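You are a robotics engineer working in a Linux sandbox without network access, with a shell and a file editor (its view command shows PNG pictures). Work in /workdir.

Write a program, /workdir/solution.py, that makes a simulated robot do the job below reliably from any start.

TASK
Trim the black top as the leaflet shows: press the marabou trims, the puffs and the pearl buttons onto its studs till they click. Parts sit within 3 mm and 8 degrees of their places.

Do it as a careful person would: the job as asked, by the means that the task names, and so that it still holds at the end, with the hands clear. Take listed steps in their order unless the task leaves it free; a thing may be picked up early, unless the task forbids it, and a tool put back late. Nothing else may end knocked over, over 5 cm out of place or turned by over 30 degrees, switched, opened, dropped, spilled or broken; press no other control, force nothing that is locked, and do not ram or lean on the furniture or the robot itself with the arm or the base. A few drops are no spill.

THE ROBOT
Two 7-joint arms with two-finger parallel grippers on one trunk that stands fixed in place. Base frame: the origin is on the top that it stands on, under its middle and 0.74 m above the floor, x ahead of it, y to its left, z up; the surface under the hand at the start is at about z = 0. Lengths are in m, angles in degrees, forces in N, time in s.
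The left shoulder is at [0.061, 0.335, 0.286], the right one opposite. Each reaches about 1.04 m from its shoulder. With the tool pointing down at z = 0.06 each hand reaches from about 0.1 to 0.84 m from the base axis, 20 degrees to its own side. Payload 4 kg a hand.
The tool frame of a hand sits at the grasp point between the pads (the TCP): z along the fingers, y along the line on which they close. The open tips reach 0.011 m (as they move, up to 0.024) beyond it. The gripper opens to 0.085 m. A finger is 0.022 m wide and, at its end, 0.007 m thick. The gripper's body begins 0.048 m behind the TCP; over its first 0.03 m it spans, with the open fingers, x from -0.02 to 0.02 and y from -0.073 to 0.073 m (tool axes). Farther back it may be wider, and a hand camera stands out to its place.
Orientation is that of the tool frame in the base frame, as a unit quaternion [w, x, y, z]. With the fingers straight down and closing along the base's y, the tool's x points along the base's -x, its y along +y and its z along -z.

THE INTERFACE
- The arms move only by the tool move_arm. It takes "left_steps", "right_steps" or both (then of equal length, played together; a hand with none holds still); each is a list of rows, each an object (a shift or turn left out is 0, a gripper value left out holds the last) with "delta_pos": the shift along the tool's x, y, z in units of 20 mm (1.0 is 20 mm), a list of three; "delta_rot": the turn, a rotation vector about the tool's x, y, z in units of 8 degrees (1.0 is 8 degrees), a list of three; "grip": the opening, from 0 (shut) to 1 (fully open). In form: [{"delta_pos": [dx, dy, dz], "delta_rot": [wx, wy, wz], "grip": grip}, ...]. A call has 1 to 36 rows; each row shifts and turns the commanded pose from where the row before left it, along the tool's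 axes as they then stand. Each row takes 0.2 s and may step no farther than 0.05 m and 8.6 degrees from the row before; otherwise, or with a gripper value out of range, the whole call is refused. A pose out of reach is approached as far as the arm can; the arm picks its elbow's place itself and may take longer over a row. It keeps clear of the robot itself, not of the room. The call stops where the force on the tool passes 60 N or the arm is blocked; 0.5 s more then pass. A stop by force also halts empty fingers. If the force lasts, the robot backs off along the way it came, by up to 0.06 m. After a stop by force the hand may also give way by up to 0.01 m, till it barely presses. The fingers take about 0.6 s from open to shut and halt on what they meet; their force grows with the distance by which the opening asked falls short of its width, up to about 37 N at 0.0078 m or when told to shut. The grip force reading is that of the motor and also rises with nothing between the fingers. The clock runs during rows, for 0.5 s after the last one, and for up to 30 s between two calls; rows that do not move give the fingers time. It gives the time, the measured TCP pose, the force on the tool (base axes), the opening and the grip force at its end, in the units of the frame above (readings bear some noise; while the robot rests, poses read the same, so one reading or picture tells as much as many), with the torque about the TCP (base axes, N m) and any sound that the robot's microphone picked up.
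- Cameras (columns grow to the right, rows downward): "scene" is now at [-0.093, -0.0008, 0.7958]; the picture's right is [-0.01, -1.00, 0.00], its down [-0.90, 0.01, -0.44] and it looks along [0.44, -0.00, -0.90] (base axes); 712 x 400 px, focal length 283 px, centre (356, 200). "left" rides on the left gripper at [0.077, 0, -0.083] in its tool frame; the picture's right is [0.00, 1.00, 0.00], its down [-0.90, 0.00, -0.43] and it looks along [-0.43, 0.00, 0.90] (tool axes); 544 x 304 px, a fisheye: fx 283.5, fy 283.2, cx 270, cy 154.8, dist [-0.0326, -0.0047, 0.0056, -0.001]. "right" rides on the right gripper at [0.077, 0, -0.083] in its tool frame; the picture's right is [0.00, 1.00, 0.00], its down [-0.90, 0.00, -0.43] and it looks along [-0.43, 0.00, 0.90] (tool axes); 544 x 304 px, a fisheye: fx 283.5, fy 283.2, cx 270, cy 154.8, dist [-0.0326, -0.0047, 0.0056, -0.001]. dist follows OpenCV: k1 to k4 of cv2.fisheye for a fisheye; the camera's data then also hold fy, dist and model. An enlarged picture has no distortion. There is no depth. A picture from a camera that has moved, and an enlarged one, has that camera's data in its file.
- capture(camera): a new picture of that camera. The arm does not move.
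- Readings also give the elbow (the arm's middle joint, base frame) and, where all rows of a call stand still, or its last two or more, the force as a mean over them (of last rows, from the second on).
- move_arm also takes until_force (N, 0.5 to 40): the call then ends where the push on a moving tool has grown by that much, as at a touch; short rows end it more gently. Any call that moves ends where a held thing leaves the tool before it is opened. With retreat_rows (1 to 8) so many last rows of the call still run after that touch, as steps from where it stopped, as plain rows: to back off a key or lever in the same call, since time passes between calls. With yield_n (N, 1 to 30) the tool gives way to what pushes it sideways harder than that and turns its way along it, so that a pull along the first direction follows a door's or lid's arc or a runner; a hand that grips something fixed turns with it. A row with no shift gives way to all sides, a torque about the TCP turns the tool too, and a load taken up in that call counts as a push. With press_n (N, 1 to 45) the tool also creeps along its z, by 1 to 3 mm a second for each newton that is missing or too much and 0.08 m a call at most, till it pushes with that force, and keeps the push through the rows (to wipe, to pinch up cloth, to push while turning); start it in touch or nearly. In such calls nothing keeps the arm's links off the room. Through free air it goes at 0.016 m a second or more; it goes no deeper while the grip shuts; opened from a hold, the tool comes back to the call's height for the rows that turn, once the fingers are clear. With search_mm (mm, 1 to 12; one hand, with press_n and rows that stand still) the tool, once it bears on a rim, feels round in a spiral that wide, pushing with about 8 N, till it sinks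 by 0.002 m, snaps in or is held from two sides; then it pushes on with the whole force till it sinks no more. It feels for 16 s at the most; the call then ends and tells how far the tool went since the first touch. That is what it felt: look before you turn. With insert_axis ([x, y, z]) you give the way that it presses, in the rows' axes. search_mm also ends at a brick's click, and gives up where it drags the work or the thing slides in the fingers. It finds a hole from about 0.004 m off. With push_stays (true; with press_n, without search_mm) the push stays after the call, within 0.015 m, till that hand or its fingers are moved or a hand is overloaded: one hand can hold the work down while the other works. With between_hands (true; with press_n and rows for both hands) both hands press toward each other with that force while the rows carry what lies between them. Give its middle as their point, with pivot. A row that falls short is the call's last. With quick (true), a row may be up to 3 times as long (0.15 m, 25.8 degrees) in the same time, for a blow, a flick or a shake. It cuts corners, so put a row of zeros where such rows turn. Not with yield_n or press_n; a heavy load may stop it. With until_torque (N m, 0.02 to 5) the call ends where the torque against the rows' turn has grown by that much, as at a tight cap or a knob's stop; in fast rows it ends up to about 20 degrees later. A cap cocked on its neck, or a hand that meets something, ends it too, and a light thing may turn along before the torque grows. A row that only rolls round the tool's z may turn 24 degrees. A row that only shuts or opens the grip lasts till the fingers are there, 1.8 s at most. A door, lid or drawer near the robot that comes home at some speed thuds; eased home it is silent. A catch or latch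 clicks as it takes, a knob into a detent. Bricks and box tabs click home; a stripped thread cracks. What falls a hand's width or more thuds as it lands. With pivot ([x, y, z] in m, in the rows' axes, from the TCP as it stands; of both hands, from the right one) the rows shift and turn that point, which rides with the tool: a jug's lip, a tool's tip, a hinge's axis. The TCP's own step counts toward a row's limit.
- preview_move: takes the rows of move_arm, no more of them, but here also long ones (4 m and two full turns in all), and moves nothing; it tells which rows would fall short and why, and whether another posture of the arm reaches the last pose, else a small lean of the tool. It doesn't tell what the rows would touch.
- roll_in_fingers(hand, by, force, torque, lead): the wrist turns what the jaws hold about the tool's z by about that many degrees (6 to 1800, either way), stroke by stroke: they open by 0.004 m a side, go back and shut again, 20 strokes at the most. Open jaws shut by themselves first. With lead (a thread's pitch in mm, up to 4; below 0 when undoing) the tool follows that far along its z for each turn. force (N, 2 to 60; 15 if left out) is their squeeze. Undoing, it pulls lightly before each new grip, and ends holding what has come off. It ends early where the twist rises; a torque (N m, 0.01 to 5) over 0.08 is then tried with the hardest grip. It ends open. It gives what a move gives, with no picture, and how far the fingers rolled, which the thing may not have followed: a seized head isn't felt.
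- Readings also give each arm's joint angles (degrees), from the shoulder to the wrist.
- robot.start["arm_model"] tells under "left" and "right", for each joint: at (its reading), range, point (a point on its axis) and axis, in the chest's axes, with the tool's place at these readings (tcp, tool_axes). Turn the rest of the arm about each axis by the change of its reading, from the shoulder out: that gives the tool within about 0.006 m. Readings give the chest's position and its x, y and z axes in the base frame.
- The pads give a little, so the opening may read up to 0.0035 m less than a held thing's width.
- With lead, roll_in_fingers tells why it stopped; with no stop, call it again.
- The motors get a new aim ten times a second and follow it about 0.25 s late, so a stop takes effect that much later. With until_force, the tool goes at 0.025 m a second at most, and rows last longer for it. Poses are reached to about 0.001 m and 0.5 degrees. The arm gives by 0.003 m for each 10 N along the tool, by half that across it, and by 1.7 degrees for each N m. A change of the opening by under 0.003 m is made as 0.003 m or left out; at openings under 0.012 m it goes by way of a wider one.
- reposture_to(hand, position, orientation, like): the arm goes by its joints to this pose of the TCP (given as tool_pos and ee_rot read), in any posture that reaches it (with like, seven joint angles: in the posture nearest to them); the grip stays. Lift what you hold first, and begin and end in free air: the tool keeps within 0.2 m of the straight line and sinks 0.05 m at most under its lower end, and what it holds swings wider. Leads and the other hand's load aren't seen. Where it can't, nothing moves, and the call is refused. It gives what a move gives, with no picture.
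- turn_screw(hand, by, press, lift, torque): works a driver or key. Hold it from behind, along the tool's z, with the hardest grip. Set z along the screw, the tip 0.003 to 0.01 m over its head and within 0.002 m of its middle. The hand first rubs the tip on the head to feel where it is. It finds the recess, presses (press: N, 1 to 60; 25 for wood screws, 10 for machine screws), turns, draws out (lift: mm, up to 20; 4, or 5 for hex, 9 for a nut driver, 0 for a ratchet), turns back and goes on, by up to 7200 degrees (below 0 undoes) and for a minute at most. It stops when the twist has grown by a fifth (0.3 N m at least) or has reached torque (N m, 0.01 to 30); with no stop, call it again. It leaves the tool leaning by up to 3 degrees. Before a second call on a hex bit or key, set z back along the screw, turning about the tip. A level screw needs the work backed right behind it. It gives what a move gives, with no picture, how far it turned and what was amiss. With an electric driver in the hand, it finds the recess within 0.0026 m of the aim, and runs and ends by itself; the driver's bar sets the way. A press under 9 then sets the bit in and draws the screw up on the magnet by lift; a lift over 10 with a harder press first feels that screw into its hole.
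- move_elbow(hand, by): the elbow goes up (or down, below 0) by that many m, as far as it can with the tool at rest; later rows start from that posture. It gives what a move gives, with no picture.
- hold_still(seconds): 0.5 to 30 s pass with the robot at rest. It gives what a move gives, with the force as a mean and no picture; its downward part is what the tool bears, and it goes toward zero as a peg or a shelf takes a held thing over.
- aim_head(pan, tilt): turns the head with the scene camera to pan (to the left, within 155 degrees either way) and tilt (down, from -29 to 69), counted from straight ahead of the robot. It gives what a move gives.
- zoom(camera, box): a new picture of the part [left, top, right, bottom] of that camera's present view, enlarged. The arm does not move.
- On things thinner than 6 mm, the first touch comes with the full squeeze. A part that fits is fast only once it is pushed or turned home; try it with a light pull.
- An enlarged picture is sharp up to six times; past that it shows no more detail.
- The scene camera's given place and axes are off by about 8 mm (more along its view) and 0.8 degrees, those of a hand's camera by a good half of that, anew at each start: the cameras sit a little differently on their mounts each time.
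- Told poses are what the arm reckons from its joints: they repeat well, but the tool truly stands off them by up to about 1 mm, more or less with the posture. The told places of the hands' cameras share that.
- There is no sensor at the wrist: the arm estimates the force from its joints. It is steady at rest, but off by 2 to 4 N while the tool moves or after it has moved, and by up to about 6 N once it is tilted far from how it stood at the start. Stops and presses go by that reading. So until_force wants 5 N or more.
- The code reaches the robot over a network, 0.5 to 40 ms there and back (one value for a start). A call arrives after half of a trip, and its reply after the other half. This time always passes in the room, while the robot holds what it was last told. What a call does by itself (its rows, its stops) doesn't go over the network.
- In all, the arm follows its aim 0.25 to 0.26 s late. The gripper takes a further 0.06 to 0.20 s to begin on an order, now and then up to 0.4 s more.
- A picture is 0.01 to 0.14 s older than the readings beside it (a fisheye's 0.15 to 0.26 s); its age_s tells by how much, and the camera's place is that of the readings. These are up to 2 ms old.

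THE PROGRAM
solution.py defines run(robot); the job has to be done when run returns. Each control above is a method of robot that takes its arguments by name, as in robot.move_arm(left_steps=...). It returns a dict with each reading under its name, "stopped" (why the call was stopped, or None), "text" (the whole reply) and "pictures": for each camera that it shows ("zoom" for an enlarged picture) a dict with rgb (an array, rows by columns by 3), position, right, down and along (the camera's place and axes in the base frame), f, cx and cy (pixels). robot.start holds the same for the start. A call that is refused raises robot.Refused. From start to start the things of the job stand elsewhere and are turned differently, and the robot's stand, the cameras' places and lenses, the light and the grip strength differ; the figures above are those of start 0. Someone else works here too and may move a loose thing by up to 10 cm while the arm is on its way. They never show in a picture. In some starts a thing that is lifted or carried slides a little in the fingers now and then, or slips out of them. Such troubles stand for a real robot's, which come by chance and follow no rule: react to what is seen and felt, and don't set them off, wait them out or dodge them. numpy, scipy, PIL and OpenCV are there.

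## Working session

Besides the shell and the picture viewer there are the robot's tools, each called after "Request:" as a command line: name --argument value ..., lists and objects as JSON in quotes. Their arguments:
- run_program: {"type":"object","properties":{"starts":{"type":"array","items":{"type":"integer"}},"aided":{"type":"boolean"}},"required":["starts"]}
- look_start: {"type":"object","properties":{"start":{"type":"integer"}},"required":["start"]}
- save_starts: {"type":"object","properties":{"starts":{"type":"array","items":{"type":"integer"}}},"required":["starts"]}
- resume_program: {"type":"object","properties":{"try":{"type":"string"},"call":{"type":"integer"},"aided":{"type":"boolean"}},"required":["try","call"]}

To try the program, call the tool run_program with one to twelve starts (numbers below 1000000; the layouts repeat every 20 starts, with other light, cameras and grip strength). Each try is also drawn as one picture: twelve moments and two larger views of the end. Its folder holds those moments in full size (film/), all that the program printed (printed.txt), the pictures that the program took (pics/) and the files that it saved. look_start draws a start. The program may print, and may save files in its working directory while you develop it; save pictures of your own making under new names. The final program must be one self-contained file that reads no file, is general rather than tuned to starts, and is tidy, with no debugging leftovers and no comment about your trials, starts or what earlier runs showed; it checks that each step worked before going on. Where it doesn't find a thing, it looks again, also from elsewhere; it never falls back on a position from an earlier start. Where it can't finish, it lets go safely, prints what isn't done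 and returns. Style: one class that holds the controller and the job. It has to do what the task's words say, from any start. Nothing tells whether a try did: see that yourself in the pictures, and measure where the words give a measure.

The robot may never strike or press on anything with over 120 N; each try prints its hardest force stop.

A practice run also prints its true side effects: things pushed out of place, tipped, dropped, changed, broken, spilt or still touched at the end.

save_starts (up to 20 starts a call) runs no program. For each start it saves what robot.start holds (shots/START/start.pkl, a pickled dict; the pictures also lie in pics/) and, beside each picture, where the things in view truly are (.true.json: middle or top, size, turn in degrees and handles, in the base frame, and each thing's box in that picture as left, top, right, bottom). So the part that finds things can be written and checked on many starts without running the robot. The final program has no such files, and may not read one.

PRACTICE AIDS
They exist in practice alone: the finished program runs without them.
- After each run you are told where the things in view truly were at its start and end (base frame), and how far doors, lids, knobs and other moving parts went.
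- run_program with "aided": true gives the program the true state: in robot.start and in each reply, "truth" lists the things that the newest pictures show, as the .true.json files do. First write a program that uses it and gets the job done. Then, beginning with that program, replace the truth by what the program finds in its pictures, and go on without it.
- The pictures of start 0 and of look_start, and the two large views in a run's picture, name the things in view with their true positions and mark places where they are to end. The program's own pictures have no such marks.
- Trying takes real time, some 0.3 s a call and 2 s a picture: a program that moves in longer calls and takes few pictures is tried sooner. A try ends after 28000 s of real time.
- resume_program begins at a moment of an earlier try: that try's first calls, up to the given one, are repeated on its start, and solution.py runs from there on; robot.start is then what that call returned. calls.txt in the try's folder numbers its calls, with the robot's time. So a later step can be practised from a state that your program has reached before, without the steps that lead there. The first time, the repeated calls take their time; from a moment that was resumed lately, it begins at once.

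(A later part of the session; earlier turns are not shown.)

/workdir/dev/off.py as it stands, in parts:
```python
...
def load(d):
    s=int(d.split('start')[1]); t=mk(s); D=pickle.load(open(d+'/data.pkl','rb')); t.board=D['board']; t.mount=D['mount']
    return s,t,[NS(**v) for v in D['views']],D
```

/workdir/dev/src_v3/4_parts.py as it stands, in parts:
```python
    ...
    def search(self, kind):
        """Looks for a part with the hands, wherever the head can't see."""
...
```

```bash
cd /workdir; cat dev/aid_7.py dev/aid_8.py dev/tail_common.py dev/tail_run.py dev/sum.py; sed -n 1,200p runs/025_start11/printed.txt | cut -c1-220 | grep -nE "seat|press|tamp|feel" | head -120
```

```text
import traceback
def instrument(robot):
    t=TopTrimmer(robot); np.set_printoptions(precision=4,suppress=True,linewidth=200)
    log=[]; ol=t.look; oc=t.call; oz=robot.zoom; last={}
    class R:
        def __getattr__(s,k): return getattr(robot,k)
        def zoom(s,**a): r=oz(**a); last['truth']=r.get('truth'); return r
    t.robot=R(); t.log=log; t.last=last
    def look(c,w=None):
        v=ol(c,w); log.append(dict(vars(v),truth=last.get('truth'),t=t.state['t'],parts=[dict(vars(p)) for p in t.parts],placed=[dict(vars(p)) for p in t.placed]))
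        if c in HANDS:
            p,R_=t.pose(c)
            for x in last.get('truth') or []:
                d=R_.T@(np.array(x['centre'])-p)
                if np.linalg.norm(d)<0.06 and 'top' not in x['name'][-4:]: print(f"      #{len(log)-1} truth {x['name'][-6:]} {x['centre']} in tool {(d*1000).round()} yaw {x['yaw']} tilt {x['tilt']} z {x['foot_top_z']}")
        return v
    def call(k,**a):
        r=oc(k,**a); extra=[l[:150] for l in r['text'].split('\n') if not any(l.startswith(k) for k in('left','right','t:','chest','head','stops so','heard: snap','pictures')) and 'force on the tool changed' not in l and l.strip()]
        if extra and k!='reposture_to' or r['stopped'] and 'changed' not in r['stopped']: print('      !',k,r['t'],extra)
        return r
    t.look=look; t.call=call
    def wrap_(name,before=None,after=None):
        f=getattr(t,name)
        def g(*a,**k):
            if before: before(*a,**k)
            r=f(*a,**k)
            if after: after(r,*a,**k)
            return r
        setattr(t,name,g)
    def ang(g): return Rotation.from_matrix(pointing_down(0).T@g.rot).as_euler('YXZ',degrees=True).round()[:2]
    wrap_('carry_out',lambda P: t.note(f"plan: #{len(log)} {P.part.kind} {P.part.pos} yaw {P.part.yaw:.0f} tilt {P.part.tilt} -> {P.target.pos} {'PLACE' if P.target in t.places else 'spot'} {P.hand} {ang(P.grasp)} along {P.grasp.pos[0]:.3f} keep {P.keep}"))
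    wrap_("turn_over",lambda P: t.note(f"turn: #{len(log)} {P.part.kind} {P.part.pos} yaw {P.part.yaw:.0f} tilt {P.part.tilt} swing {P.swing} {P.hand} {ang(P.grasp)}"))
    wrap_('press',None,lambda r,h,f,**o: t.note(f"press {f} {o or ''}: {t.pose(h)[0]} F {t.state[h+'_wrist_force']} gap {t.gap(h)} fast {t.fast} {[l[7:30] for l in t.state['text'].splitlines() if l.startswith('heard')]}"))
    wrap_('held_ends',None,lambda r,v,p: t.note(f"ends {(r*1000).round(1)}"))
    wrap_('sight_studs',None,lambda r,h,p: t.note(f"studs {((r-p.pos)*1000).round(1)}"))
    wrap_('seat',None,lambda r,h,g,s: t.note(f"seat {g.kind} {r} off {((t.pose(h)[0]-t.tool_at(g,s)[0])*1000).round(1)}"))
    wrap_('move',None,lambda r,h,p,R,step=0,**o: o.get('until_force') and r and t.note(f"touch {((t.pose(h)[0]-p)*1000).round(1)} F {t.state[h+'_wrist_force']}"))
    wrap_('find_stray',None,lambda r,k: t.note(f"stray #{len(log)} {k} score {getattr(t,'score',0):.2f} {r}"))
    wrap_('search',lambda k: t.note(f"search #{len(log)} {k}"))
    t.wrap_=wrap_
    on=t.note
    def note(x):
        on(x)
        if isinstance(x,Exception) and not isinstance(x,RuntimeError): print('CRASH',traceback.format_exc())
    t.note=note
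    wrap_('touch_top',None,lambda r,h,s,R: t.note(f"TOP {r*1000:.1f}"))
    wrap_('grip',None,lambda r,h,*a: t.note(f"grip {r} gap {t.gap(h)} force {t.state[h+'_grip_force']}"))
    def save():
        pickle.dump(dict(views=log,board=t.board,mount=t.mount,room=vars(t.room) if t.room else None),open('data.pkl','wb'))
        print('='*2450)
    t.save=save
    return t
def run(robot):
    t=instrument(robot)
    try: t.work()
    except Exception: print(traceback.format_exc())
    t.save()

import pickle
def dsave(name,pic,**k):
    cv2.imwrite(name+'.png',pic['rgb'][...,::-1]); pickle.dump({**pic,**k},open(name+'.pkl','wb'))
def js(t,h,tag=''):
    L=t.state; print(tag,L[h+'_tool_pos'],'F',L[h+'_wrist_force'],'T',L[h+'_ft_torque'],'gap',L[h+'_finger_gap'],'t',L['t'],[l[:60] for l in L['text'].split('\n') if not any(l.startswith(k) for k in('left','right','t:','chest','head','stops so'))])
def tr(r,name,near):
    for t in r.get('truth',[]):
        if name in t['name'] and np.linalg.norm(np.array(t['centre'][:2])-near[:2])<0.05: print('   truth',t['centre'],t['yaw'],t['tilt'],t['foot_top_z'])


def run(robot):
    TopTrimmer(robot).work()
# sum.py RUN [START]: short summary of the logs
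import sys,glob,re
for d in sorted(glob.glob(f'/workdir/runs/{sys.argv[1]}_start'+(sys.argv[2] if len(sys.argv)>2 else '*')),key=lambda d:int(d.split('start')[1])):
    L=open(d+'/printed.txt').read().split('\n'); print('##',d.split('/')[-1]); plan=''
    for l in L:
        if '] plan:' in l and 'PLACE' in l: plan=l; continue
        if l.strip() and not re.search(r'truth|\] press|\] studs|\] touch|\] ends|fitted|====|since the first touch',l):
            if plan and ('] the' in l or '!' in l): print('  ',plan[:200]); plan=''
            print('  ',l[:230])
30:[ 163.3 s] press 15 : [0.3897 0.0007 0.0493] F [-1.3, -1.8, 15.0] gap 0.0195 fast False []
31:[ 165.0 s] press 25 : [0.3894 0.0004 0.0483] F [-1.9, -2.4, 23.1] gap 0.0195 fast True ['snap']
32:[ 166.7 s] press 5 : [0.3895 0.0003 0.0482] F [2.7, 3.0, 4.9] gap 0.0195 fast True []
33:[ 166.7 s] seat button True off [-0.8 -0.7 -1.5]
44:[ 203.0 s] press 15 : [0.3476 0.0006 0.0499] F [-1.9, -0.5, 14.9] gap 0.0195 fast False []
45:[ 204.7 s] press 25 : [0.3474 0.0004 0.0497] F [-2.6, 0.0, 23.9] gap 0.0195 fast False []
46:[ 206.4 s] press 35 : [ 0.3471 -0.      0.0487] F [-1.4, 1.1, 31.8] gap 0.0195 fast True ['snap']
47:[ 208.1 s] press 5 : [0.3472 0.0001 0.0487] F [0.8, 4.4, 6.0] gap 0.0195 fast True []
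48:[ 208.1 s] seat button True off [-0.3 -0.7 -1. ]
61:[ 261.8 s] press 15 : [0.3043 0.0007 0.0493] F [-0.7, -2.3, 14.0] gap 0.0201 fast False []
62:[ 263.4 s] press 25 : [0.3038 0.0005 0.048 ] F [-2.2, -2.0, 23.4] gap 0.0201 fast True ['snap']
63:[ 265.2 s] press 5 : [0.3038 0.0005 0.0479] F [2.4, 2.3, 3.3] gap 0.0201 fast True []
64:[ 265.2 s] seat button True off [-0.2 -0.6 -1.8]
76:[ 315.4 s] press 15 {'search_mm': 4}: [ 0.44   -0.118   0.0536] F [1.8, -2.0, 10.4] gap 0.022 fast False []
77:[ 317.1 s] press 15 : [ 0.4402 -0.1181  0.0534] F [0.8, -0.8, 14.9] gap 0.022 fast False []
78:[ 318.8 s] press 25 : [ 0.4401 -0.1181  0.0526] F [-1.3, 3.2, 23.5] gap 0.022 fast True ['snap']
79:[ 320.5 s] press 5 : [ 0.4401 -0.1181  0.0526] F [1.9, -1.6, 6.5] gap 0.022 fast True []
80:[ 320.5 s] seat white trim True off [-1.8 -2.1  1.4]
83:[ 331.3 s] press 35 : [ 0.4428 -0.08    0.0656] F [-2.1, 3.1, 32.8] gap 0.0 fast True []
84:[ 333.0 s] press 5 : [ 0.4414 -0.0785  0.0659] F [0.9, -1.7, 4.8] gap 0.0 fast True []
87:[ 341.1 s] press 35 : [ 0.4418 -0.1524  0.0663] F [-2.9, 4.1, 32.8] gap 0.0 fast True []
88:[ 342.8 s] press 5 : [ 0.4404 -0.1507  0.0665] F [1.3, -2.8, 4.8] gap 0.0 fast True []
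99:[ 377.1 s] press 15 : [0.4409 0.0012 0.0511] F [-4.0, 2.3, 14.7] gap 0.022 fast False []
100:[ 378.8 s] press 25 : [0.4407 0.0015 0.0502] F [-3.2, 1.0, 20.7] gap 0.022 fast True ['snap']
101:[ 380.5 s] press 5 : [0.4407 0.0014 0.0502] F [-0.4, -0.6, 6.6] gap 0.022 fast True []
102:[ 380.5 s] seat white trim True off [-0.9  0.  -1. ]
105:[ 391.2 s] press 35 : [ 0.4423 -0.0354  0.0655] F [-2.7, 4.4, 32.8] gap 0.0 fast True []
106:[ 392.9 s] press 5 : [ 0.4404 -0.0341  0.0656] F [0.6, -0.6, 5.9] gap 0.0 fast True []
109:[ 400.7 s] press 35 : [0.4414 0.0374 0.0655] F [-3.9, 1.8, 33.7] gap 0.0 fast True []
110:[ 402.4 s] press 5 : [0.44   0.0384 0.0657] F [2.0, -2.6, 4.9] gap 0.0 fast True []
123:[ 440.6 s] press 15 : [0.4408 0.1149 0.0519] F [-2.3, 0.6, 14.8] gap 0.022 fast False []
124:[ 442.3 s] press 25 : [0.4403 0.1149 0.051 ] F [-2.8, 1.7, 25.8] gap 0.022 fast True ['snap']
125:[ 444.0 s] press 5 : [0.4402 0.1149 0.0511] F [1.5, -1.5, 5.8] gap 0.022 fast True []
126:[ 444.0 s] seat white trim True off [-1.8 -0.7 -0.9]
129:[ 454.4 s] press 35 : [0.4421 0.1552 0.0675] F [-4.1, 2.0, 33.9] gap 0.0 fast True []
130:[ 456.1 s] press 5 : [0.4408 0.1563 0.0678] F [1.1, -0.8, 4.7] gap 0.0 fast True []
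133:[ 464.3 s] press 35 : [0.442  0.0833 0.0673] F [-1.3, 2.2, 32.4] gap 0.0 fast True []
134:[ 466.0 s] press 5 : [0.441  0.0839 0.0678] F [2.7, -2.3, 4.8] gap 0.0 fast True []
147:[ 505.1 s] press 15 : [0.2566 0.119  0.0514] F [0.3, -1.1, 14.4] gap 0.022 fast False []
148:[ 506.8 s] press 25 : [0.2566 0.1189 0.0513] F [0.2, -1.6, 25.9] gap 0.022 fast False []
149:[ 508.5 s] press 35 : [0.2567 0.1184 0.0503] F [-1.0, -0.9, 34.9] gap 0.022 fast True ['snap']
150:[ 510.2 s] press 5 : [0.2567 0.1184 0.0503] F [1.1, 4.3, 5.6] gap 0.022 fast True []
151:[ 510.2 s] seat black trim True off [ 0.3 -0.4 -0.9]
154:[ 520.4 s] press 35 : [0.2566 0.0819 0.0657] F [0.5, -2.3, 35.8] gap 0.0 fast True []
155:[ 522.1 s] press 5 : [0.2557 0.0801 0.0656] F [2.1, 3.3, 5.4] gap 0.0 fast True []
156:[ 528.5 s] press 35 : [0.257  0.1541 0.0654] F [-0.9, -1.4, 32.9] gap 0.0 fast True []
157:[ 530.2 s] press 5 : [0.2561 0.152  0.0656] F [2.8, 4.3, 4.7] gap 0.0 fast True []
170:[ 569.6 s] press 15 : [ 0.2577 -0.0011  0.0512] F [-1.7, 1.6, 14.8] gap 0.022 fast False []
171:[ 571.3 s] press 25 : [ 0.2577 -0.0009  0.0509] F [-1.3, 2.3, 25.7] gap 0.022 fast False []
172:[ 573.0 s] press 35 : [ 0.2573 -0.0004  0.0501] F [-2.5, 2.2, 34.9] gap 0.022 fast True ['snap']
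173:[ 574.7 s] press 5 : [ 0.2573 -0.0004  0.0501] F [1.1, -2.1, 7.1] gap 0.022 fast True []
174:[ 574.7 s] seat black trim True off [-1.7  0.7 -1.1]
177:[ 584.7 s] press 35 : [0.2596 0.0356 0.0655] F [-1.0, 2.4, 34.6] gap 0.0 fast True []
178:[ 586.4 s] press 5 : [0.2589 0.0365 0.0655] F [1.1, -2.1, 4.7] gap 0.0 fast True []
181:[ 594.0 s] press 35 : [ 0.2588 -0.0367  0.0654] F [-0.9, 2.2, 32.0] gap 0.0 fast True []
182:[ 595.7 s] press 5 : [ 0.2577 -0.0351  0.0658] F [-0.2, -1.4, 6.5] gap 0.0 fast True []
200:[ 659.3 s] press 15 : [ 0.257  -0.1155  0.0502] F [-0.5, -1.5, 15.4] gap 0.022 fast False []
```

```bash
cd /workdir; cat > dev/t20.py <<'E'
import glob,re,sys
import numpy as np
for d in sorted(glob.glob(f'/workdir/runs/{sys.argv[1]}_start*')):
    L=open(d+'/printed.txt').read().split('\n'); print(d[-12:])
    cur=None
    for i,l in enumerate(L):
        if '] plan:' in l: plan=l; grp=[]
        m=re.search(r'seat (\w+ trim) (\w+) off (.*)',l)
        if m:
            rest=[]
            for k in L[i+1:i+20]:
                if '] plan' in k or 'stray' in k: break
                if 'press' in k:
                    p=re.search(r'press (\d+).*?\[(.*?)\].*fast (\w+) (.*)',k); z=float(p[2].split()[2])
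                    rest.append(f"{p[1]}:{z*1000:.1f}{'*' if 'snap' in p[4] else '!' if 'pop' in p[4] else ''}")
            pre=[]
            j=i-1
            while 'press' in L[j] or 'touch' in L[j] or '!' in L[j]:
                k=L[j]; j-=1
                if 'press' in k and '] press' in k:
                    p=re.search(r'press (\d+)(.*?): \[(.*?)\].*fast (\w+) (.*)',k); z=float(p[3].split()[2])
                    pre.insert(0,f"{p[1]}{'s' if 'search' in p[2] else ''}:{z*1000:.1f}{'*'*p[5].count('snap')}")
            print('  ',m[1][0],re.search(r'(left|right) \[.*?\]',plan)[0].ljust(20),m[3].ljust(20),' '.join(pre),' | ',' '.join(rest))
E
python3 dev/t20.py 025; grep -h "heard" runs/025_start11/calls.txt | head; ls runs/025_start11
```

```text
/025_start11
   w left [0. 0.]         [-1.8 -2.1  1.4]     15s:53.6 15:53.4 25:52.6* 5:52.6  |  35:65.6 5:65.9 35:66.3 5:66.5
   w left [0. 0.]         [-0.9  0.  -1. ]     15:51.1 25:50.2* 5:50.2  |  35:65.5 5:65.6 35:65.5 5:65.7
   w left [-17.   0.]     [-1.8 -0.7 -0.9]     15:51.9 25:51.0* 5:51.1  |  35:67.5 5:67.8 35:67.3 5:67.8
   b right [0. 0.]        [ 0.3 -0.4 -0.9]     15:51.4 25:51.3 35:50.3* 5:50.3  |  35:65.7 5:65.6 35:65.4 5:65.6
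   b left [0. 0.]         [-1.7  0.7 -1.1]     15:51.2 25:50.9 35:50.1* 5:50.1  |  35:65.5 5:65.5 35:65.4 5:65.8
   b right [0. 0.]        [ 0.2 -2.2 -2.1]     15:50.2 25:49.1* 5:49.1  |  35:65.6 5:65.7 35:65.4 5:65.7
/025_start12
   w left [0. 0.]         [ 1.  -0.2 -0.9]     15:51.5 25:50.3* 5:50.3  |  35:65.4 5:65.8 35:65.4 5:65.5
   w left [0. 0.]         [ 0.6  1.7 -1.4]     15:50.6 25:49.8* 5:49.8  |  35:65.5 5:65.4 35:65.5 5:65.6
   w left [0. 0.]         [ 0.5 -0.8 -0.9]     15:51.5 25:50.3* 5:50.3  |  35:65.5 5:65.7 35:65.5 5:65.6
   b right [0. 0.]        [-0.3  0.5 -0.3]     15:51.9 25:50.9* 5:50.9  |  35:65.0 5:65.2 35:64.9 5:65.3
   b right [0. 0.]        [-0.  -0.4 -1.7]     15:50.8 25:50.3* 5:49.5  |  35:65.1 5:65.3 35:65.2 5:65.3
   b left [0. 0.]         [ 1.  -0.6 -1.6]     15:50.8 25:49.6* 5:49.6  |  35:65.6 5:65.8 35:65.5 5:65.6
/025_start16
   w left [0. 0.]         [-0.2 -0.  -0.9]     15:51.4 25:50.3* 5:50.3  |  35:65.1 5:65.4 35:65.4 5:65.3
   w left [0. 0.]         [-0.3  1.  -0.7]     15:51.5 25:50.5* 5:50.5  |  35:65.3 5:65.7 35:65.4 5:65.4
   w left [0. 0.]         [-0.4  1.1 -1. ]     15:51.4 25:50.2* 5:50.2  |  35:65.2 5:65.4 35:65.2 5:65.5
   b right [0. 0.]        [ 0.5  0.3 -0.5]     15:51.9 25:51.8 35:50.7* 5:50.7  |  35:65.4 5:65.4 35:65.3 5:65.6
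   b right [10.  0.]      [ 0.2 -0.7 -1.4]     15:51.2 25:50.5* 5:50.5  |  35:66.6 5:66.8 35:66.7 5:67.0
   b right [-17.   0.]    [ 0.2 -0.8 -0.7]     15:52.1 25:52.0 35:51.3* 5:51.3  |  35:67.5 5:67.7 35:67.4 5:67.7
s/025_start2
   w left [0. 0.]         [-1.3  0.4 -1.2]     15:51.3 25:51.2 35:50.0* 5:50.0  |  35:65.4 5:65.3 35:65.4 5:65.4
   w left [0. 0.]         [-0.8  0.3 -1.1]     15:51.3 25:50.1* 5:50.1  |  35:65.1 5:65.4 35:65.3 5:65.6
   w left [17.  0.]       [-1.3 -0.1 -2. ]     15:51.0 25:50.9 35:50.0* 5:50.0  |  35:67.1 5:67.4 35:67.3 5:67.7
   b right [0. 0.]        [ 0.2  0.4 -0.8]     15:51.4 25:51.2 35:50.4* 5:50.4  |  35:64.8 5:64.7 35:64.6 5:64.7
   b right [0. 0.]        [ 0.5 -0.2 -1.1]     15:51.4 25:50.1* 5:50.1  |  35:64.9 5:65.0 35:65.0 5:65.0
   b right [0. 0.]        [ 0.7  0.4 -1. ]     15:51.4 25:50.2* 5:50.2  |  35:64.9 5:65.1 35:64.7 5:65.1
s/025_start3
   w left [0. 0.]         [-0.   0.1 -0.9]     15:51.7 25:50.3* 5:50.3  |  35:65.2 5:65.5 35:65.4 5:65.4
   w left [0. 0.]         [ 0.1 -0.1 -0.5]     15:52.1 25:50.7* 5:50.7  |  35:65.3 5:65.4 35:65.2 5:65.6
   w left [0. 0.]         [ 0.  -0.  -0.4]     15:51.9 25:51.8 35:50.8* 5:50.8  |  35:65.3 5:65.3 35:65.0 5:65.2
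   b right [10.  0.]      [-0.1  0.1 -1.1]     15:51.8 25:51.7 35:50.8* 5:50.8  |  35:66.7 5:66.9 35:66.8 5:67.1
   b right [0. 0.]        [-0.1  0.7 -0.5]     15:51.8 25:51.7 35:50.7* 5:50.7  |  35:65.4 5:65.5 35:65.3 5:65.5
   b right [-17.   0.]    [ 0.2 -0.6 -1.2]     15:51.6 25:50.8* 5:50.8  |  35:67.3 5:67.5 35:67.3 5:67.5
s/025_start4
   w left [0. 0.]         [ 0.6  0.2 -0.6]     15:51.7 25:51.6 35:50.6* 5:50.6  |  35:65.7 5:66.0 35:65.8 5:66.0
   w left [0. 0.]         [ 0.5  0.3 -1. ]     15:51.3 25:51.3 35:50.2* 5:50.2  |  35:65.9 5:65.9 35:65.8 5:66.2
   w left [0. 0.]         [0.6 0.2 0.9]        15s:53.5 15:53.2 25:52.1* 5:52.1  |  35:65.7 5:65.7 35:65.5 5:66.0
   b right [0. 0.]        [ 0.1 -0.7 -1.1]     15:51.0 25:50.9 35:50.1* 5:50.1  |  35:65.2 5:65.4 35:65.2 5:65.4
   b right [0. 0.]        [ 0.2  0.1 -0.9]     15:51.5 25:50.3* 5:50.3  |  35:65.2 5:65.4 35:65.2 5:65.6
   b right [-10.   0.]    [ 0.3 -0.3  0.8]     15s:54.3 15:53.7 25:52.6* 5:52.7  |  35:66.7 5:66.9 35:66.5 5:66.7
s/025_start6
   w left [0. 0.]         [ 0.  -0.5 -0.3]     15:52.1 25:51.7 35:50.9* 5:50.9  |  35:65.1 5:65.3 35:65.2 5:65.3
   w left [0. 0.]         [-0.1 -1.8 -1.2]     15:51.3 25:50.0* 5:50.0  |  35:65.3 5:65.3 35:65.1 5:65.3
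   w right [0. 0.]        [ 0.4  0.2 -0.2]     15:51.9 25:51.0* 5:51.0  |  35:65.3 5:65.3 35:65.5 5:65.4
   b left [0. 0.]         [ 0.2 -0.6  1.3]     15s:53.7 15:53.3 25:52.5* 5:52.5  |  35:65.3 5:65.5 35:65.4 5:65.6
   b right [10.  0.]      [ 0.4 -0.6 -0.8]     15:52.2 25:51.9 35:51.1* 5:51.1  |  35:66.5 5:67.0 35:66.8 5:67.0
   b right [0. 0.]        [ 0.5 -0.6 -0.1]     15:52.1 25:51.9 35:51.0* 5:51.1  |  35:65.3 5:65.5 35:65.2 5:65.4
s/025_start9
   w right [0. 0.]        [-0.3  0.1 -1.8]     15:50.6 25:49.4* 5:49.4  |  35:65.4 5:65.6 35:65.5 5:65.7
   w left [0. 0.]         [ 0.1  2.2 -1.1]     15:51.3 25:51.2 35:50.1* 5:50.1  |  35:65.1 5:65.2 35:65.2 5:65.3
   w right [0. 0.]        [-0.7 -0.  -1.4]     15:51.0 25:49.8* 5:49.8  |  35:65.6 5:65.7 35:65.6 5:65.9
   b right [0. 0.]        [-0.2  0.4 -0.6]     15:51.7 25:50.6* 5:50.6  |  35:65.5 5:65.6 35:65.6 5:65.6
   b right [0. 0.]        [ 0.   0.1 -1.8]     15:50.7 25:49.4* 5:49.4  |  35:65.5 5:65.5 35:65.6 5:65.8
   b right [0. 0.]        [-0.3  0.6 -0.5]     15:51.7 25:50.7* 5:50.7  |  35:65.5 5:65.7 35:65.2 5:65.6
calls.txt
data.pkl
film
film.png
pics
printed.txt
solution.py
```

```bash
cd /workdir; sed -n 66,96p runs/025_start11/printed.txt | cut -c1-220; awk '{print}' runs/025_start11/calls.txt | grep -nE "t ?=? ?3[0-4][0-9]\." | head -60; head -5 runs/025_start11/calls.txt
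```

```text
      #56 truth u trim [0.41, 0.301, 0.01] in tool [-2. -0. 18.] yaw -157.0 tilt 0 z [0.0, 0.019]
[ 283.2 s] ends [-0.  -0.2]
[ 284.4 s] grip None gap 0.022 force 46.0
      #57 truth u trim [0.411, 0.3, 0.01] in tool [-2.  0. 18.] yaw -156.0 tilt 0 z [0.0, 0.019]
[ 285.4 s] ends [0.4 0.4]
      #58 truth u trim [0.439, -0.115, 0.057] in tool [-2. -0. 20.] yaw 90.0 tilt 1 z [0.047, 0.067]
[ 291.9 s] studs [ 1.3  0.1 -0. ]
[ 296.3 s] touch [-0.9 -1.8  8.5] F [-2.3, -1.2, 0.8]
[ 298.2 s] touch [-0.9 -1.6  8.1] F [-1.5, -1.6, 1.4]
      ! move_arm 315.4 ['the left tool went since the first touch: [-0.0012, -0.0001, -0.0001]']
[ 315.4 s] press 15 {'search_mm': 4}: [ 0.44   -0.118   0.0536] F [1.8, -2.0, 10.4] gap 0.022 fast False []
[ 317.1 s] press 15 : [ 0.4402 -0.1181  0.0534] F [0.8, -0.8, 14.9] gap 0.022 fast False []
[ 318.8 s] press 25 : [ 0.4401 -0.1181  0.0526] F [-1.3, 3.2, 23.5] gap 0.022 fast True ['snap']
[ 320.5 s] press 5 : [ 0.4401 -0.1181  0.0526] F [1.9, -1.6, 6.5] gap 0.022 fast True []
[ 320.5 s] seat white trim True off [-1.8 -2.1  1.4]
[ 328.1 s] touch [0.8 0.1 3.2] F [-0.2, 0.5, 1.5]
[ 329.6 s] touch [0.8 0.2 3.2] F [-0.3, 0.6, 1.4]
[ 331.3 s] press 35 : [ 0.4428 -0.08    0.0656] F [-2.1, 3.1, 32.8] gap 0.0 fast True []
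[ 333.0 s] press 5 : [ 0.4414 -0.0785  0.0659] F [0.9, -1.7, 4.8] gap 0.0 fast True []
[ 337.9 s] touch [-0.2 -0.1  4. ] F [-0.1, -0.2, 2.4]
[ 339.4 s] touch [-0.2 -0.   4. ] F [0.1, -0.2, 2.5]
[ 341.1 s] press 35 : [ 0.4418 -0.1524  0.0663] F [-2.9, 4.1, 32.8] gap 0.0 fast True []
[ 342.8 s] press 5 : [ 0.4404 -0.1507  0.0665] F [1.3, -2.8, 4.8] gap 0.0 fast True []
[ 349.4 s] plan: #62 white trim [0.4078 0.442  0.    ] yaw 45 tilt 0.0 -> [0.4407 0.0005 0.0237] PLACE left [0. 0.] along 0.000 keep 0.02
      #63 truth u trim [0.405, 0.44, 0.01] in tool [-2. -0. 17.] yaw 45.0 tilt 0 z [0.0, 0.019]
[ 359.6 s] ends [-0.2 -1.4]
[ 360.8 s] grip None gap 0.022 force 45.8
      #64 truth u trim [0.405, 0.44, 0.01] in tool [-2. -0. 17.] yaw 46.0 tilt 0 z [0.0, 0.019]
[ 361.8 s] ends [-0.2 -1.4]
      #65 truth u trim [0.44, 0.0, 0.059] in tool [-1. -1. 18.] yaw 90.0 tilt 0 z [0.049, 0.068]
[ 368.7 s] studs [ 0.9  0.1 -0. ]
1 0.1 s zoom
2 8.2 s reposture_to
3 16.1 s reposture_to
4 22.5 s reposture_to
5 23.5 s hold_still
```

```bash
cd /workdir; grep -n -B3 -A25 "trim" runs/013_start3/printed.txt | cut -c1-200 | head -120; cat dev/aid_10.py | head -40
```

```text
11-[ 104.4 s] press 25 {'yield_n': 3}: [ 0.2894 -0.      0.0489] F [-1.1, -1.2, 22.7] True
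12-[ 106.2 s] press 2 {'yield_n': 3}: [ 0.2894 -0.      0.0489] F [2.0, 3.8, 2.3] False
13-[ 108.2 s] button at [ 0.296 -0.357] to [0.247 0.    0.024] right lean 10 keep 0.02
14:      #18 truth u trim [0.346, -0.343, 0.01] in tool [ 2. 50. 18.] yaw -99.0 tilt 0 z [0.0, 0.019]
15-      #18 truth button [0.297, -0.358, 0.007] in tool [-0. -1. 21.] yaw -170.0 tilt 0 z [0.0, 0.013]
16:      #19 truth u trim [0.346, -0.343, 0.01] in tool [ 2. 50. 18.] yaw -99.0 tilt 0 z [0.0, 0.019]
17-      #19 truth button [0.298, -0.358, 0.007] in tool [-1. -0. 21.] yaw -170.0 tilt 0 z [0.0, 0.013]
18-      #20 truth button [0.221, 0.002, 0.056] in tool [-1. -0. 22.] yaw -170.0 tilt 0 z [0.05, 0.063]
19-[ 130.4 s] ends [0.8 1.4] -> [-2.4  0.8] gap 0.0199
20-[ 130.4 s] studs [ 9 10  8  2  3] [[0.2, -0.5], [0.2, -0.4], [0.0, -0.5], [0.5, 0.0], [0.2, -0.5]]
21-[ 135.2 s] touch off [ 0.1 -1.   1.8]
22-[ 136.9 s] press 15 {'yield_n': 3}: [ 0.2478 -0.0021  0.0515] F [-0.4, -2.0, 16.1] False
23-[ 138.6 s] press 25 {'yield_n': 3}: [ 0.2479 -0.0026  0.0504] F [-1.9, -2.7, 24.8] True
24-[ 140.3 s] press 2 {'yield_n': 3}: [ 0.2478 -0.0026  0.0504] F [2.0, 3.4, 2.0] False
25-[ 142.6 s] button at [ 0.218 -0.417] to [0.204 0.    0.024] right lean 17 keep 0.02
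26-      #22 truth button [0.218, -0.418, 0.007] in tool [ 3. -1. 21.] yaw -49.0 tilt 0 z [0.0, 0.013]
27-      #23 truth button [0.218, -0.419, 0.007] in tool [ 3.  0. 21.] yaw -49.0 tilt 0 z [0.0, 0.013]
28-      #24 truth button [0.179, 0.0, 0.056] in tool [ 3. -0. 22.] yaw -49.0 tilt 0 z [0.049, 0.062]
29-[ 161.2 s] ends [-1. nan] -> [-1.8  nan] gap 0.0199
30-[ 161.2 s] studs [ 7  8  9 10 14] [[-0.1, -0.7], [-0.1, -0.7], [-0.1, -0.5], [-0.2, -0.3], [1.0, -0.5]]
31-[ 165.6 s] touch off [0.3 0.8 9. ]
32-[ 167.3 s] press 15 {'yield_n': 3}: [0.2093 0.0009 0.0602] F [0.1, 1.5, 15.2] False
33-      ! move_arm 171.9 ['the right tool went since the first touch: [0.0015, 0.0014, 0.0005]', 'stopped in row 6 (right hand): the held thing left the tool; the commanded pose is now the measured o
34-[ 171.9 s] press 15 {'search_mm': 4}: [0.2108 0.0025 0.0605] F [-0.2, 1.7, 1.8] False
35-[ 173.6 s] press 25 {'yield_n': 3}: [0.2117 0.0034 0.0586] F [-0.8, -1.5, 24.9] False
36-[ 175.4 s] press 35 {'yield_n': 3}: [0.2121 0.0035 0.0584] F [-1.5, 0.0, 33.4] False
37-[ 177.1 s] press 45 {'yield_n': 3}: [0.2128 0.0036 0.0582] F [-0.5, -0.2, 44.0] False
38-[ 178.8 s] press 45 {'yield_n': 3}: [0.2129 0.0037 0.0581] F [-1.1, 0.7, 46.2] False
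39-[ 180.6 s] press 2 {'yield_n': 3}: [0.2111 0.0005 0.0603] F [1.9, 1.5, 3.1] False
40-[ 181.5 s] the button has slipped out of the fingers
41-[ 325.2 s] no loose button can be found
42:[ 325.2 s] white trim at [0.417 0.331] to [ 0.34  -0.116  0.024] left lean 0 keep 0.02
43:      #39 truth u trim [0.416, 0.33, 0.01] in tool [-0.  0. 19.] yaw -89.0 tilt 0 z [0.0, 0.019]
44:      #40 truth u trim [0.416, 0.33, 0.01] in tool [-0.  0. 19.] yaw -89.0 tilt 0 z [0.0, 0.019]
45:      #41 truth u trim [0.317, -0.116, 0.057] in tool [-0.  0. 22.] yaw -90.0 tilt 0 z [0.047, 0.067]
46-[ 346.1 s] ends [-0.6  0.6] -> [0.4 3.4] gap 0.0221
47-[ 346.1 s] studs [ 7  8  0 15] [[-0.5, 0.6], [-0.7, 0.7], [-0.3, 0.4], [-0.3, 0.7]]
48-[ 350.9 s] touch off [-0.4 -2.2  4.7]
49-[ 352.6 s] press 15 {'yield_n': 3}: [ 0.3401 -0.1167  0.0552] F [-1.4, 0.5, 15.8] False
50-      ! move_arm 369.3 ['the left tool went since the first touch: [-0.0007, -0.0002, 0.0002]']
51-[ 369.3 s] press 15 {'search_mm': 4}: [ 0.3396 -0.1169  0.0553] F [3.5, -2.5, 6.3] False
52-[ 371.1 s] press 25 {'yield_n': 3}: [ 0.3398 -0.1172  0.0545] F [0.0, 3.6, 24.3] True
53-[ 372.8 s] press 2 {'yield_n': 3}: [ 0.3398 -0.1172  0.0545] F [2.4, -2.4, 3.3] False
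54:[ 375.3 s] white trim at [0.331 0.443] to [0.34  0.001 0.024] left lean 0 keep 0.02
55:      #43 truth u trim [0.331, 0.443, 0.01] in tool [-0.  1. 19.] yaw 166.0 tilt 0 z [0.0, 0.019]
56:      #44 truth u trim [0.331, 0.444, 0.01] in tool [-1. -0. 18.] yaw 166.0 tilt 0 z [0.0, 0.019]
57:      #45 truth u trim [0.317, 0.001, 0.061] in tool [-0. -0. 19.] yaw 90.0 tilt 0 z [0.052, 0.071]
58-      #45 truth button [0.29, 0.0, 0.029] in tool [ 0. 27. 51.] yaw -85.0 tilt 0 z [0.023, 0.036]
59-[ 395.8 s] ends [-1.8 -1.6] -> [-0.4 -2. ] gap 0.0221
60-[ 395.8 s] studs [ 9 10  2 15] [[-0.2, 0.1], [-0.3, 0.2], [-0.4, 0.2], [-0.3, 0.3]]
61-[ 401.7 s] touch off [-0.1 -0.1  0.5]
62-[ 403.4 s] press 15 {'yield_n': 3}: [ 0.3399 -0.0006  0.052 ] F [-0.7, 3.1, 15.6] False
63-[ 405.1 s] press 25 {'yield_n': 3}: [ 0.3397 -0.0001  0.0505] F [-1.2, 3.4, 23.1] True
64-[ 406.9 s] press 2 {'yield_n': 3}: [ 0.3397 -0.0001  0.0505] F [1.0, -1.5, 2.4] False
65:[ 408.9 s] white trim at [0.048 0.206] to [0.34  0.118 0.024] right lean 17 keep 0.02
66:      #47 truth u trim [0.049, 0.205, 0.01] in tool [ 6. -1. 18.] yaw -31.0 tilt 0 z [0.0, 0.019]
67:      #48 truth u trim [0.048, 0.205, 0.01] in tool [ 6. -0. 18.] yaw -31.0 tilt 0 z [0.0, 0.019]
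68:      #49 truth u trim [0.316, 0.115, 0.059] in tool [ 6.  0. 19.] yaw -90.0 tilt 0 z [0.05, 0.069]
69-[ 442.3 s] ends [-4.6  1.6] -> [2.8 2.2] gap 0.0221
70-[ 442.3 s] studs [ 4 16] [[0.2, -0.4], [0.3, -0.3]]
71-[ 448.2 s] touch off [ 0.3  0.7 -0.1]
72-[ 449.9 s] press 15 {'yield_n': 3}: [0.3402 0.1179 0.0521] F [-0.8, -1.5, 14.9] False
73-[ 451.6 s] press 25 {'yield_n': 3}: [0.3396 0.1173 0.051 ] F [0.1, -0.4, 22.4] True
74-[ 453.4 s] press 2 {'yield_n': 3}: [0.3396 0.1173 0.051 ] F [1.5, 4.3, 1.8] False
75:[ 455.4 s] black trim at [ 0.55  -0.354] to [0.157 0.117 0.024] right lean 0 keep 0.02
76:      #51 truth u trim [0.549, -0.355, 0.01] in tool [-0. -2. 19.] yaw -59.0 tilt 0 z [0.0, 0.019]
77:      #52 truth u trim [0.55, -0.354, 0.01] in tool [ 0. -0. 19.] yaw -59.0 tilt 0 z [0.0, 0.019]
78:      #53 truth u trim [0.133, 0.117, 0.061] in tool [-0. -0. 19.] yaw -90.0 tilt 0 z [0.051, 0.071]
79-[ 481.0 s] ends [-0.2  0.8] -> [-0.2  4. ] gap 0.0221
80-[ 481.0 s] studs [11] [[0.5, -0.4]]
81-[ 486.9 s] touch off [-0.3  1.8  1.5]
82-[ 488.6 s] press 15 {'yield_n': 3}: [0.157  0.1171 0.0528] F [-0.9, 0.5, 14.9] False
83-[ 490.4 s] press 25 {'yield_n': 3}: [0.1569 0.1173 0.0516] F [-1.7, -2.2, 25.6] True
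84-[ 492.1 s] press 2 {'yield_n': 3}: [0.1568 0.1173 0.0516] F [-0.4, 3.5, 3.4] False
85:[ 494.4 s] black trim at [ 0.347 -0.342] to [0.157 0.    0.024] right lean 10 keep 0.02
86:      #55 truth u trim [0.346, -0.343, 0.01] in tool [-3. -0. 19.] yaw -99.0 tilt 0 z [0.0, 0.019]
87:      #56 truth u trim [0.346, -0.343, 0.01] in tool [-3. -0. 20.] yaw -99.0 tilt 0 z [0.0, 0.019]
88:      #57 truth u trim [0.133, -0.001, 0.058] in tool [-3. -0. 21.] yaw -90.0 tilt 1 z [0.048, 0.069]
89-[ 515.9 s] ends [-0.2  1. ] -> [-0.4  3.2] gap 0.0221
90-[ 515.9 s] studs [9] [[0.3, -0.2]]
91-[ 521.3 s] touch off [0.  1.4 2.7]
92-[ 523.0 s] press 15 {'yield_n': 3}: [ 0.1572 -0.0009  0.0545] F [-1.9, 2.6, 16.5] False
93-      ! move_arm 539.8 ['the right tool went since the first touch: [-0.0007, 0.0011, 0.0005]']
94-[ 539.8 s] press 15 {'search_mm': 4}: [0.1565 0.0002 0.055 ] F [5.5, -11.8, 11.7] False
95-[ 541.5 s] press 25 {'yield_n': 3}: [ 0.1571 -0.0003  0.0543] F [-1.9, -0.8, 25.7] False
96-[ 543.2 s] press 35 {'yield_n': 3}: [ 0.1572 -0.0006  0.0538] F [-0.9, -3.9, 34.7] True
97-[ 545.0 s] press 2 {'yield_n': 3}: [ 0.157  -0.001   0.0533] F [2.0, 2.8, 3.6] False
98:[ 547.0 s] black trim at [ 0.168 -0.312] to [ 0.357 -0.329  0.   ] left lean 10 keep 0.02
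99:      #59 truth u trim [0.167, -0.313, 0.01] in tool [-30.   2.  24.] yaw 48.0 tilt 0 z [0.0, 0.019]
100:      #60 truth u trim [0.166, -0.313, 0.01] in tool [-30.   1.  24.] yaw 49.0 tilt 0 z [0.0, 0.019]
101-      ! move_arm 579.5 ['stopped in row 10 (left hand): the held thing left the tool; the commanded pose is now the measured one']
102-[ 579.5 s] carry stopped: stopped in row 10 (left hand): the held thing left the tool; the commanded pose is now the measured one
103:[ 579.5 s] the black trim has slipped out of the fingers
104:[ 582.6 s] black trim at [ 0.316 -0.324] to [ 0.157 -0.117  0.024] left lean 0 keep 0.02
105:      #63 truth u trim [0.316, -0.326, 0.01] in tool [-0. -2. 18.] yaw 48.0 tilt 0 z [0.0, 0.019]
106:      #64 truth u trim [0.315, -0.325, 0.01] in tool [-0. -0. 18.] yaw 48.0 tilt 0 z [0.0, 0.019]
107:      #65 truth u trim [0.133, -0.117, 0.059] in tool [ 0.  0. 19.] yaw 90.0 tilt 0 z [0.05, 0.069]
108-[ 604.8 s] ends [-0.4  0. ] -> [-1.2 -1. ] gap 0.0221
109-[ 604.8 s] studs [6] [[-0.0, 0.7]]
110-[ 610.6 s] touch off [-0.  -0.3  0.6]
111-[ 612.4 s] press 15 {'yield_n': 3}: [ 0.1571 -0.1175  0.052 ] F [-1.1, 2.8, 13.1] False
112-[ 614.1 s] press 25 {'yield_n': 3}: [ 0.157  -0.1169  0.0509] F [-0.6, 4.3, 24.1] True
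113-[ 615.8 s] press 2 {'yield_n': 3}: [ 0.1569 -0.1168  0.0509] F [0.5, -2.2, 3.0] False
114-[ 618.3 s] puff at [0.474 0.278] to [ 0.405 -0.094  0.024] left lean 0 keep 0.02
115-      #67 truth u puff [0.473, 0.277, 0.014] in tool [ 1.  0. 16.] yaw -137.0 tilt 0 z [0.0, 0.028]
116-      #68 truth u puff [0.473, 0.277, 0.014] in tool [ 1.  0. 16.] yaw -137.0 tilt 0 z [0.0, 0.028]
117-      #69 truth u puff [0.38, -0.094, 0.072] in tool [ 1. -0. 16.] yaw -78.0 tilt 0 z [0.058, 0.086]
118-[ 644.9 s] ends [-1. -1.] -> [-0.  -0.4] gap 0.0349
119-[ 644.9 s] studs [15] [[-0.2, 0.7]]
120-[ 651.3 s] touch off [-0.2 -0.8  0.4]
121-[ 653.0 s] press 15 {'yield_n': 3}: [ 0.4048 -0.0947  0.0539] F [-1.2, 2.4, 14.5] False
122-[ 654.7 s] press 25 {'yield_n': 3}: [ 0.4041 -0.0944  0.0528] F [-1.0, 2.6, 23.3] True
123-[ 656.5 s] press 2 {'yield_n': 3}: [ 0.404  -0.0943  0.0529] F [2.5, -1.1, 3.4] False
124-[ 659.2 s] puff at [0.217 0.303] to [0.405 0.096 0.024] right lean 10 keep 0.02
125-      #71 truth u puff [0.217, 0.302, 0.014] in tool [-2.  0. 16.] yaw -25.0 tilt 0 z [0.0, 0.028]
126-      #72 truth u puff [0.217, 0.302, 0.014] in tool [-2.  0. 16.] yaw -25.0 tilt 0 z [0.0, 0.028]
127-      #73 truth u puff [0.38, 0.095, 0.075] in tool [-1.  0. 16.] yaw -55.0 tilt 0 z [0.061, 0.089]
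128-[ 688.5 s] ends [-0.2 -2. ] -> [ 0.2 -2.4] gap 0.0349
129-[ 688.5 s] studs [16] [[0.4, -0.9]]
130-[ 694.9 s] touch off [-0.2 -0.9 -0.1]
# roll_up experiment: topple by an offset stroke, then let the program stand it up
def run(robot):
    t=instrument(robot)
    t.wrap_('touch_top',None,lambda r,h,s,R: t.note(f"TOP {r*1000:.1f}"))
    t.wrap_('sight',None,lambda r,h,e,*a: t.note(f"SIGHT #{len(t.log)-1} {r.pos} yaw {r.yaw:.0f} moved {((r.pos-e.pos)*1000).round()} true "+str([(x['centre'],x['yaw'],x['tilt']) for x in t.last['truth'] or [] if np.linalg.norm(np.array(x['centre'])-r.pos)<.03])))
    try:
        t.get_bearings(); t.survey(); t.before=t.overview
        for kind in ('white trim','black trim'):
            for k in range(3):
                try: cycle(t,kind,k)
                except (RuntimeError,robot.Refused) as e:
                    print('STOP',e)
                    t.astray=False; t.survey()
    except Exception: print(traceback.format_exc())
    t.save()
def turning(self, part, pose, lean):
    hinge = turn("z", part.yaw)[:, 0]
    middle = part.pos + UP * 0.009
    swings = Rotation.from_rotvec(np.linspace(0, -lean, 14)[:, None] * hinge, degrees=True).as_matrix()
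    return [(middle + UP * 0.012 + swing @ (pose[0] - middle), swing @ pose[1]) for swing in swings]
def turn_plan(self, part):
    for hand, sign, flip in itertools.product(self.nearer_hands(part.pos), (1, -1), (0,180)):
        grasp = self.make_grasp(part.kind, 0, sign * 22, 0, 0.008)
        for pick in sorted(self.stances(hand, grasp, part, grasp.gap, KEEP), key=lambda stance: stance.cost):
            poses = turning(self, replace(part,yaw=part.yaw+flip), self.tool_at(grasp, np.r_[part.pos, pick.yaw]), 44)
            pos, rot = poses[-1]
            if (-rot[2, 2] > np.cos(np.radians(24)) and self.fingers_fit((pos - UP * 0.002, rot), grasp.gap, part)
                    and self.trace(hand, pick.q, poses + [drawn_back(pos, rot, HOVER)], grasp.gap, KEEP) is not None):
                return SimpleNamespace(hand=hand, grasp=grasp, part=part, pick=pick, yaw=part.yaw+flip)
def cycle(t,kind,k):
    good=lambda p: t.handy(p) and turn_plan(t,p)
    def ok(p):
        o=t.parts; t.parts=[x for x in o if x is not p]; r=good(p); t.parts=o; return r
    c=[p for p in t.loose(kind) if ok(p)]
    if not c:
        P=t.fetch_plan(t.loose(kind),good)
        if not P: print('no fetch',kind); return
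        t.carry_out(P); c=[t.parts[-1]]
    part=c[k%len(c)]; t.dropped.add(kind); part.tilt=None
    P=turn_plan(t,part); stop=t.pick(P); part=Part(kind,stop[:3],P.yaw+stop[3]-P.pick.yaw,tilt=None)
```

```bash
cd /workdir; awk '$2>288 && $2<352' runs/025_start11/calls.txt; python3 - <<'E'
import pickle,numpy as np,sys
sys.path.insert(0,'/workdir')
d=pickle.load(open('/workdir/runs/025_start11/data.pkl','rb'))
print(d['board'],d['room'],d['mount'])
for i,v in enumerate(d['views']):
    if v['t']>286 and v['t']<420 and v['truth']:
        for x in v['truth']:
            if 'trim' in x['name'] and abs(x['centre'][0]-.44)<.01 and abs(x['centre'][1]+.117)<.01: print(i,v['t'],v['camera'],x)
E
```

```text
180 290.9 s move_arm
181 291.9 s hold_still
182 291.9 s zoom
183 292.7 s move_arm
184 294.2 s move_arm
185 296.3 s move_arm
186 298.2 s move_arm
187 315.4 s move_arm
188 317.1 s move_arm
189 318.8 s move_arm
190 320.5 s move_arm
191 322.2 s move_arm
192 322.9 s move_arm
193 324.0 s move_arm
194 324.9 s move_arm
195 328.1 s move_arm
196 329.6 s move_arm
197 331.3 s move_arm
198 333.0 s move_arm
199 333.7 s move_arm
200 334.8 s move_arm
201 337.9 s move_arm
202 339.4 s move_arm
203 341.1 s move_arm
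204 342.8 s move_arm
205 343.6 s move_arm
206 344.7 s move_arm
207 348.6 s reposture_to
208 349.4 s reposture_to
209 349.5 s zoom
210 349.5 s zoom
211 349.5 s zoom
212 351.2 s reposture_to
[ 0.36718337  0.00054954 -0.01083371] {'leaflet': array([ 6.39683361e-01,  4.98388962e-04, -1.01083371e+00]), 'back': np.float64(0.7441258068031384), 'left': np.float64(0.6452207433940779)} {'left': array([-0.00543866, -0.00337952,  0.00548765, -0.00057437,  0.00460655,
        0.00203336]), 'right': array([ 0.00038999, -0.0014282 ,  0.00885289,  0.00390607, -0.0033755 ,
        0.00736841]), 'scene': array([-0.01122728,  0.00590456, -0.00872621,  0.019611  , -0.00129896,
        0.01199089])}
58 291.9 left {'name': 'marabou trim', 'centre': [0.439, -0.115, 0.057], 'size': [0.112, 0.022, 0.019], 'yaw': 90.0, 'tilt': 1, 'foot_top_z': [0.047, 0.067]}
59 349.4 scene {'name': 'marabou trim', 'centre': [0.44, -0.117, 0.033], 'size': [0.112, 0.022, 0.019], 'yaw': 89.0, 'tilt': 1, 'foot_top_z': [0.022, 0.043]}
60 349.4 scene {'name': 'marabou trim', 'centre': [0.44, -0.117, 0.033], 'size': [0.112, 0.022, 0.019], 'yaw': 89.0, 'tilt': 1, 'foot_top_z': [0.022, 0.043]}
61 349.4 scene {'name': 'marabou trim', 'centre': [0.44, -0.117, 0.033], 'size': [0.112, 0.022, 0.019], 'yaw': 89.0, 'tilt': 1, 'foot_top_z': [0.022, 0.043]}
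62 355.4 left {'name': 'marabou trim', 'centre': [0.44, -0.117, 0.033], 'size': [0.112, 0.022, 0.019], 'yaw': 89.0, 'tilt': 1, 'foot_top_z': [0.022, 0.043]}
63 359.6 left {'name': 'marabou trim', 'centre': [0.44, -0.117, 0.033], 'size': [0.112, 0.022, 0.019], 'yaw': 89.0, 'tilt': 1, 'foot_top_z': [0.022, 0.043]}
64 361.8 left {'name': 'marabou trim', 'centre': [0.44, -0.117, 0.033], 'size': [0.112, 0.022, 0.019], 'yaw': 89.0, 'tilt': 1, 'foot_top_z': [0.022, 0.043]}
65 368.7 left {'name': 'marabou trim', 'centre': [0.44, -0.117, 0.033], 'size': [0.112, 0.022, 0.019], 'yaw': 89.0, 'tilt': 1, 'foot_top_z': [0.022, 0.043]}
66 411.6 scene {'name': 'marabou trim', 'centre': [0.44, -0.117, 0.033], 'size': [0.112, 0.022, 0.019], 'yaw': 89.0, 'tilt': 1, 'foot_top_z': [0.022, 0.043]}
67 411.6 scene {'name': 'marabou trim', 'centre': [0.44, -0.117, 0.033], 'size': [0.112, 0.022, 0.019], 'yaw': 89.0, 'tilt': 1, 'foot_top_z': [0.022, 0.043]}
68 411.6 scene {'name': 'marabou trim', 'centre': [0.44, -0.117, 0.033], 'size': [0.112, 0.022, 0.019], 'yaw': 89.0, 'tilt': 1, 'foot_top_z': [0.022, 0.043]}
69 416.9 left {'name': 'marabou trim', 'centre': [0.44, -0.117, 0.033], 'size': [0.112, 0.022, 0.019], 'yaw': 89.0, 'tilt': 1, 'foot_top_z': [0.022, 0.043]}
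```

```bash
cd /workdir; cat > solution.py <<'E'
import numpy as np
from scipy.spatial.transform import Rotation
def run(robot):
    S={'s':robot.start}
    def show(tag,r):
        S['s']=r
        print(tag,r['left_tool_pos'],r['left_wrist_force'],r['left_ft_torque'],[l for l in r['text'].splitlines() if l.startswith('heard') or 'went' in l or 'stopped' in l])
    def R():
        w,x,y,z=S['s']['left_ee_rot']; return Rotation.from_quat([x,y,z,w]).as_matrix()
    def truth():
        r=robot.capture(camera='scene')
        print([ (x['centre'],x['yaw'],x['tilt'],x['foot_top_z']) for x in r.get('truth',[]) if 'trim' in x['name'] and abs(x['centre'][0]-.44)<.01 and abs(x['centre'][1]+.117)<.01])
    show('start',robot.start)
    show('45',robot.move_arm(left_steps=[{}]*6,press_n=45,yield_n=3)); 
    show('45',robot.move_arm(left_steps=[{}]*6,press_n=45,yield_n=3)); 
    show('5',robot.move_arm(left_steps=[{}]*6,press_n=5,yield_n=3)); truth()
    for dx in (0.002,-0.004,0.004,-0.002):
        d=(R().T@[dx,0,0]/0.02/4).tolist()
        show(f'wig {dx}',robot.move_arm(left_steps=[{}]*3+[{'delta_pos':d}]*4+[{}]*2,press_n=30))
    show('5',robot.move_arm(left_steps=[{}]*6,press_n=5,yield_n=3)); truth()
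    show('up',robot.move_arm(left_steps=[{'delta_pos':[0,0,-1]}]*4)); truth()
E
```

```text
(no output)
```

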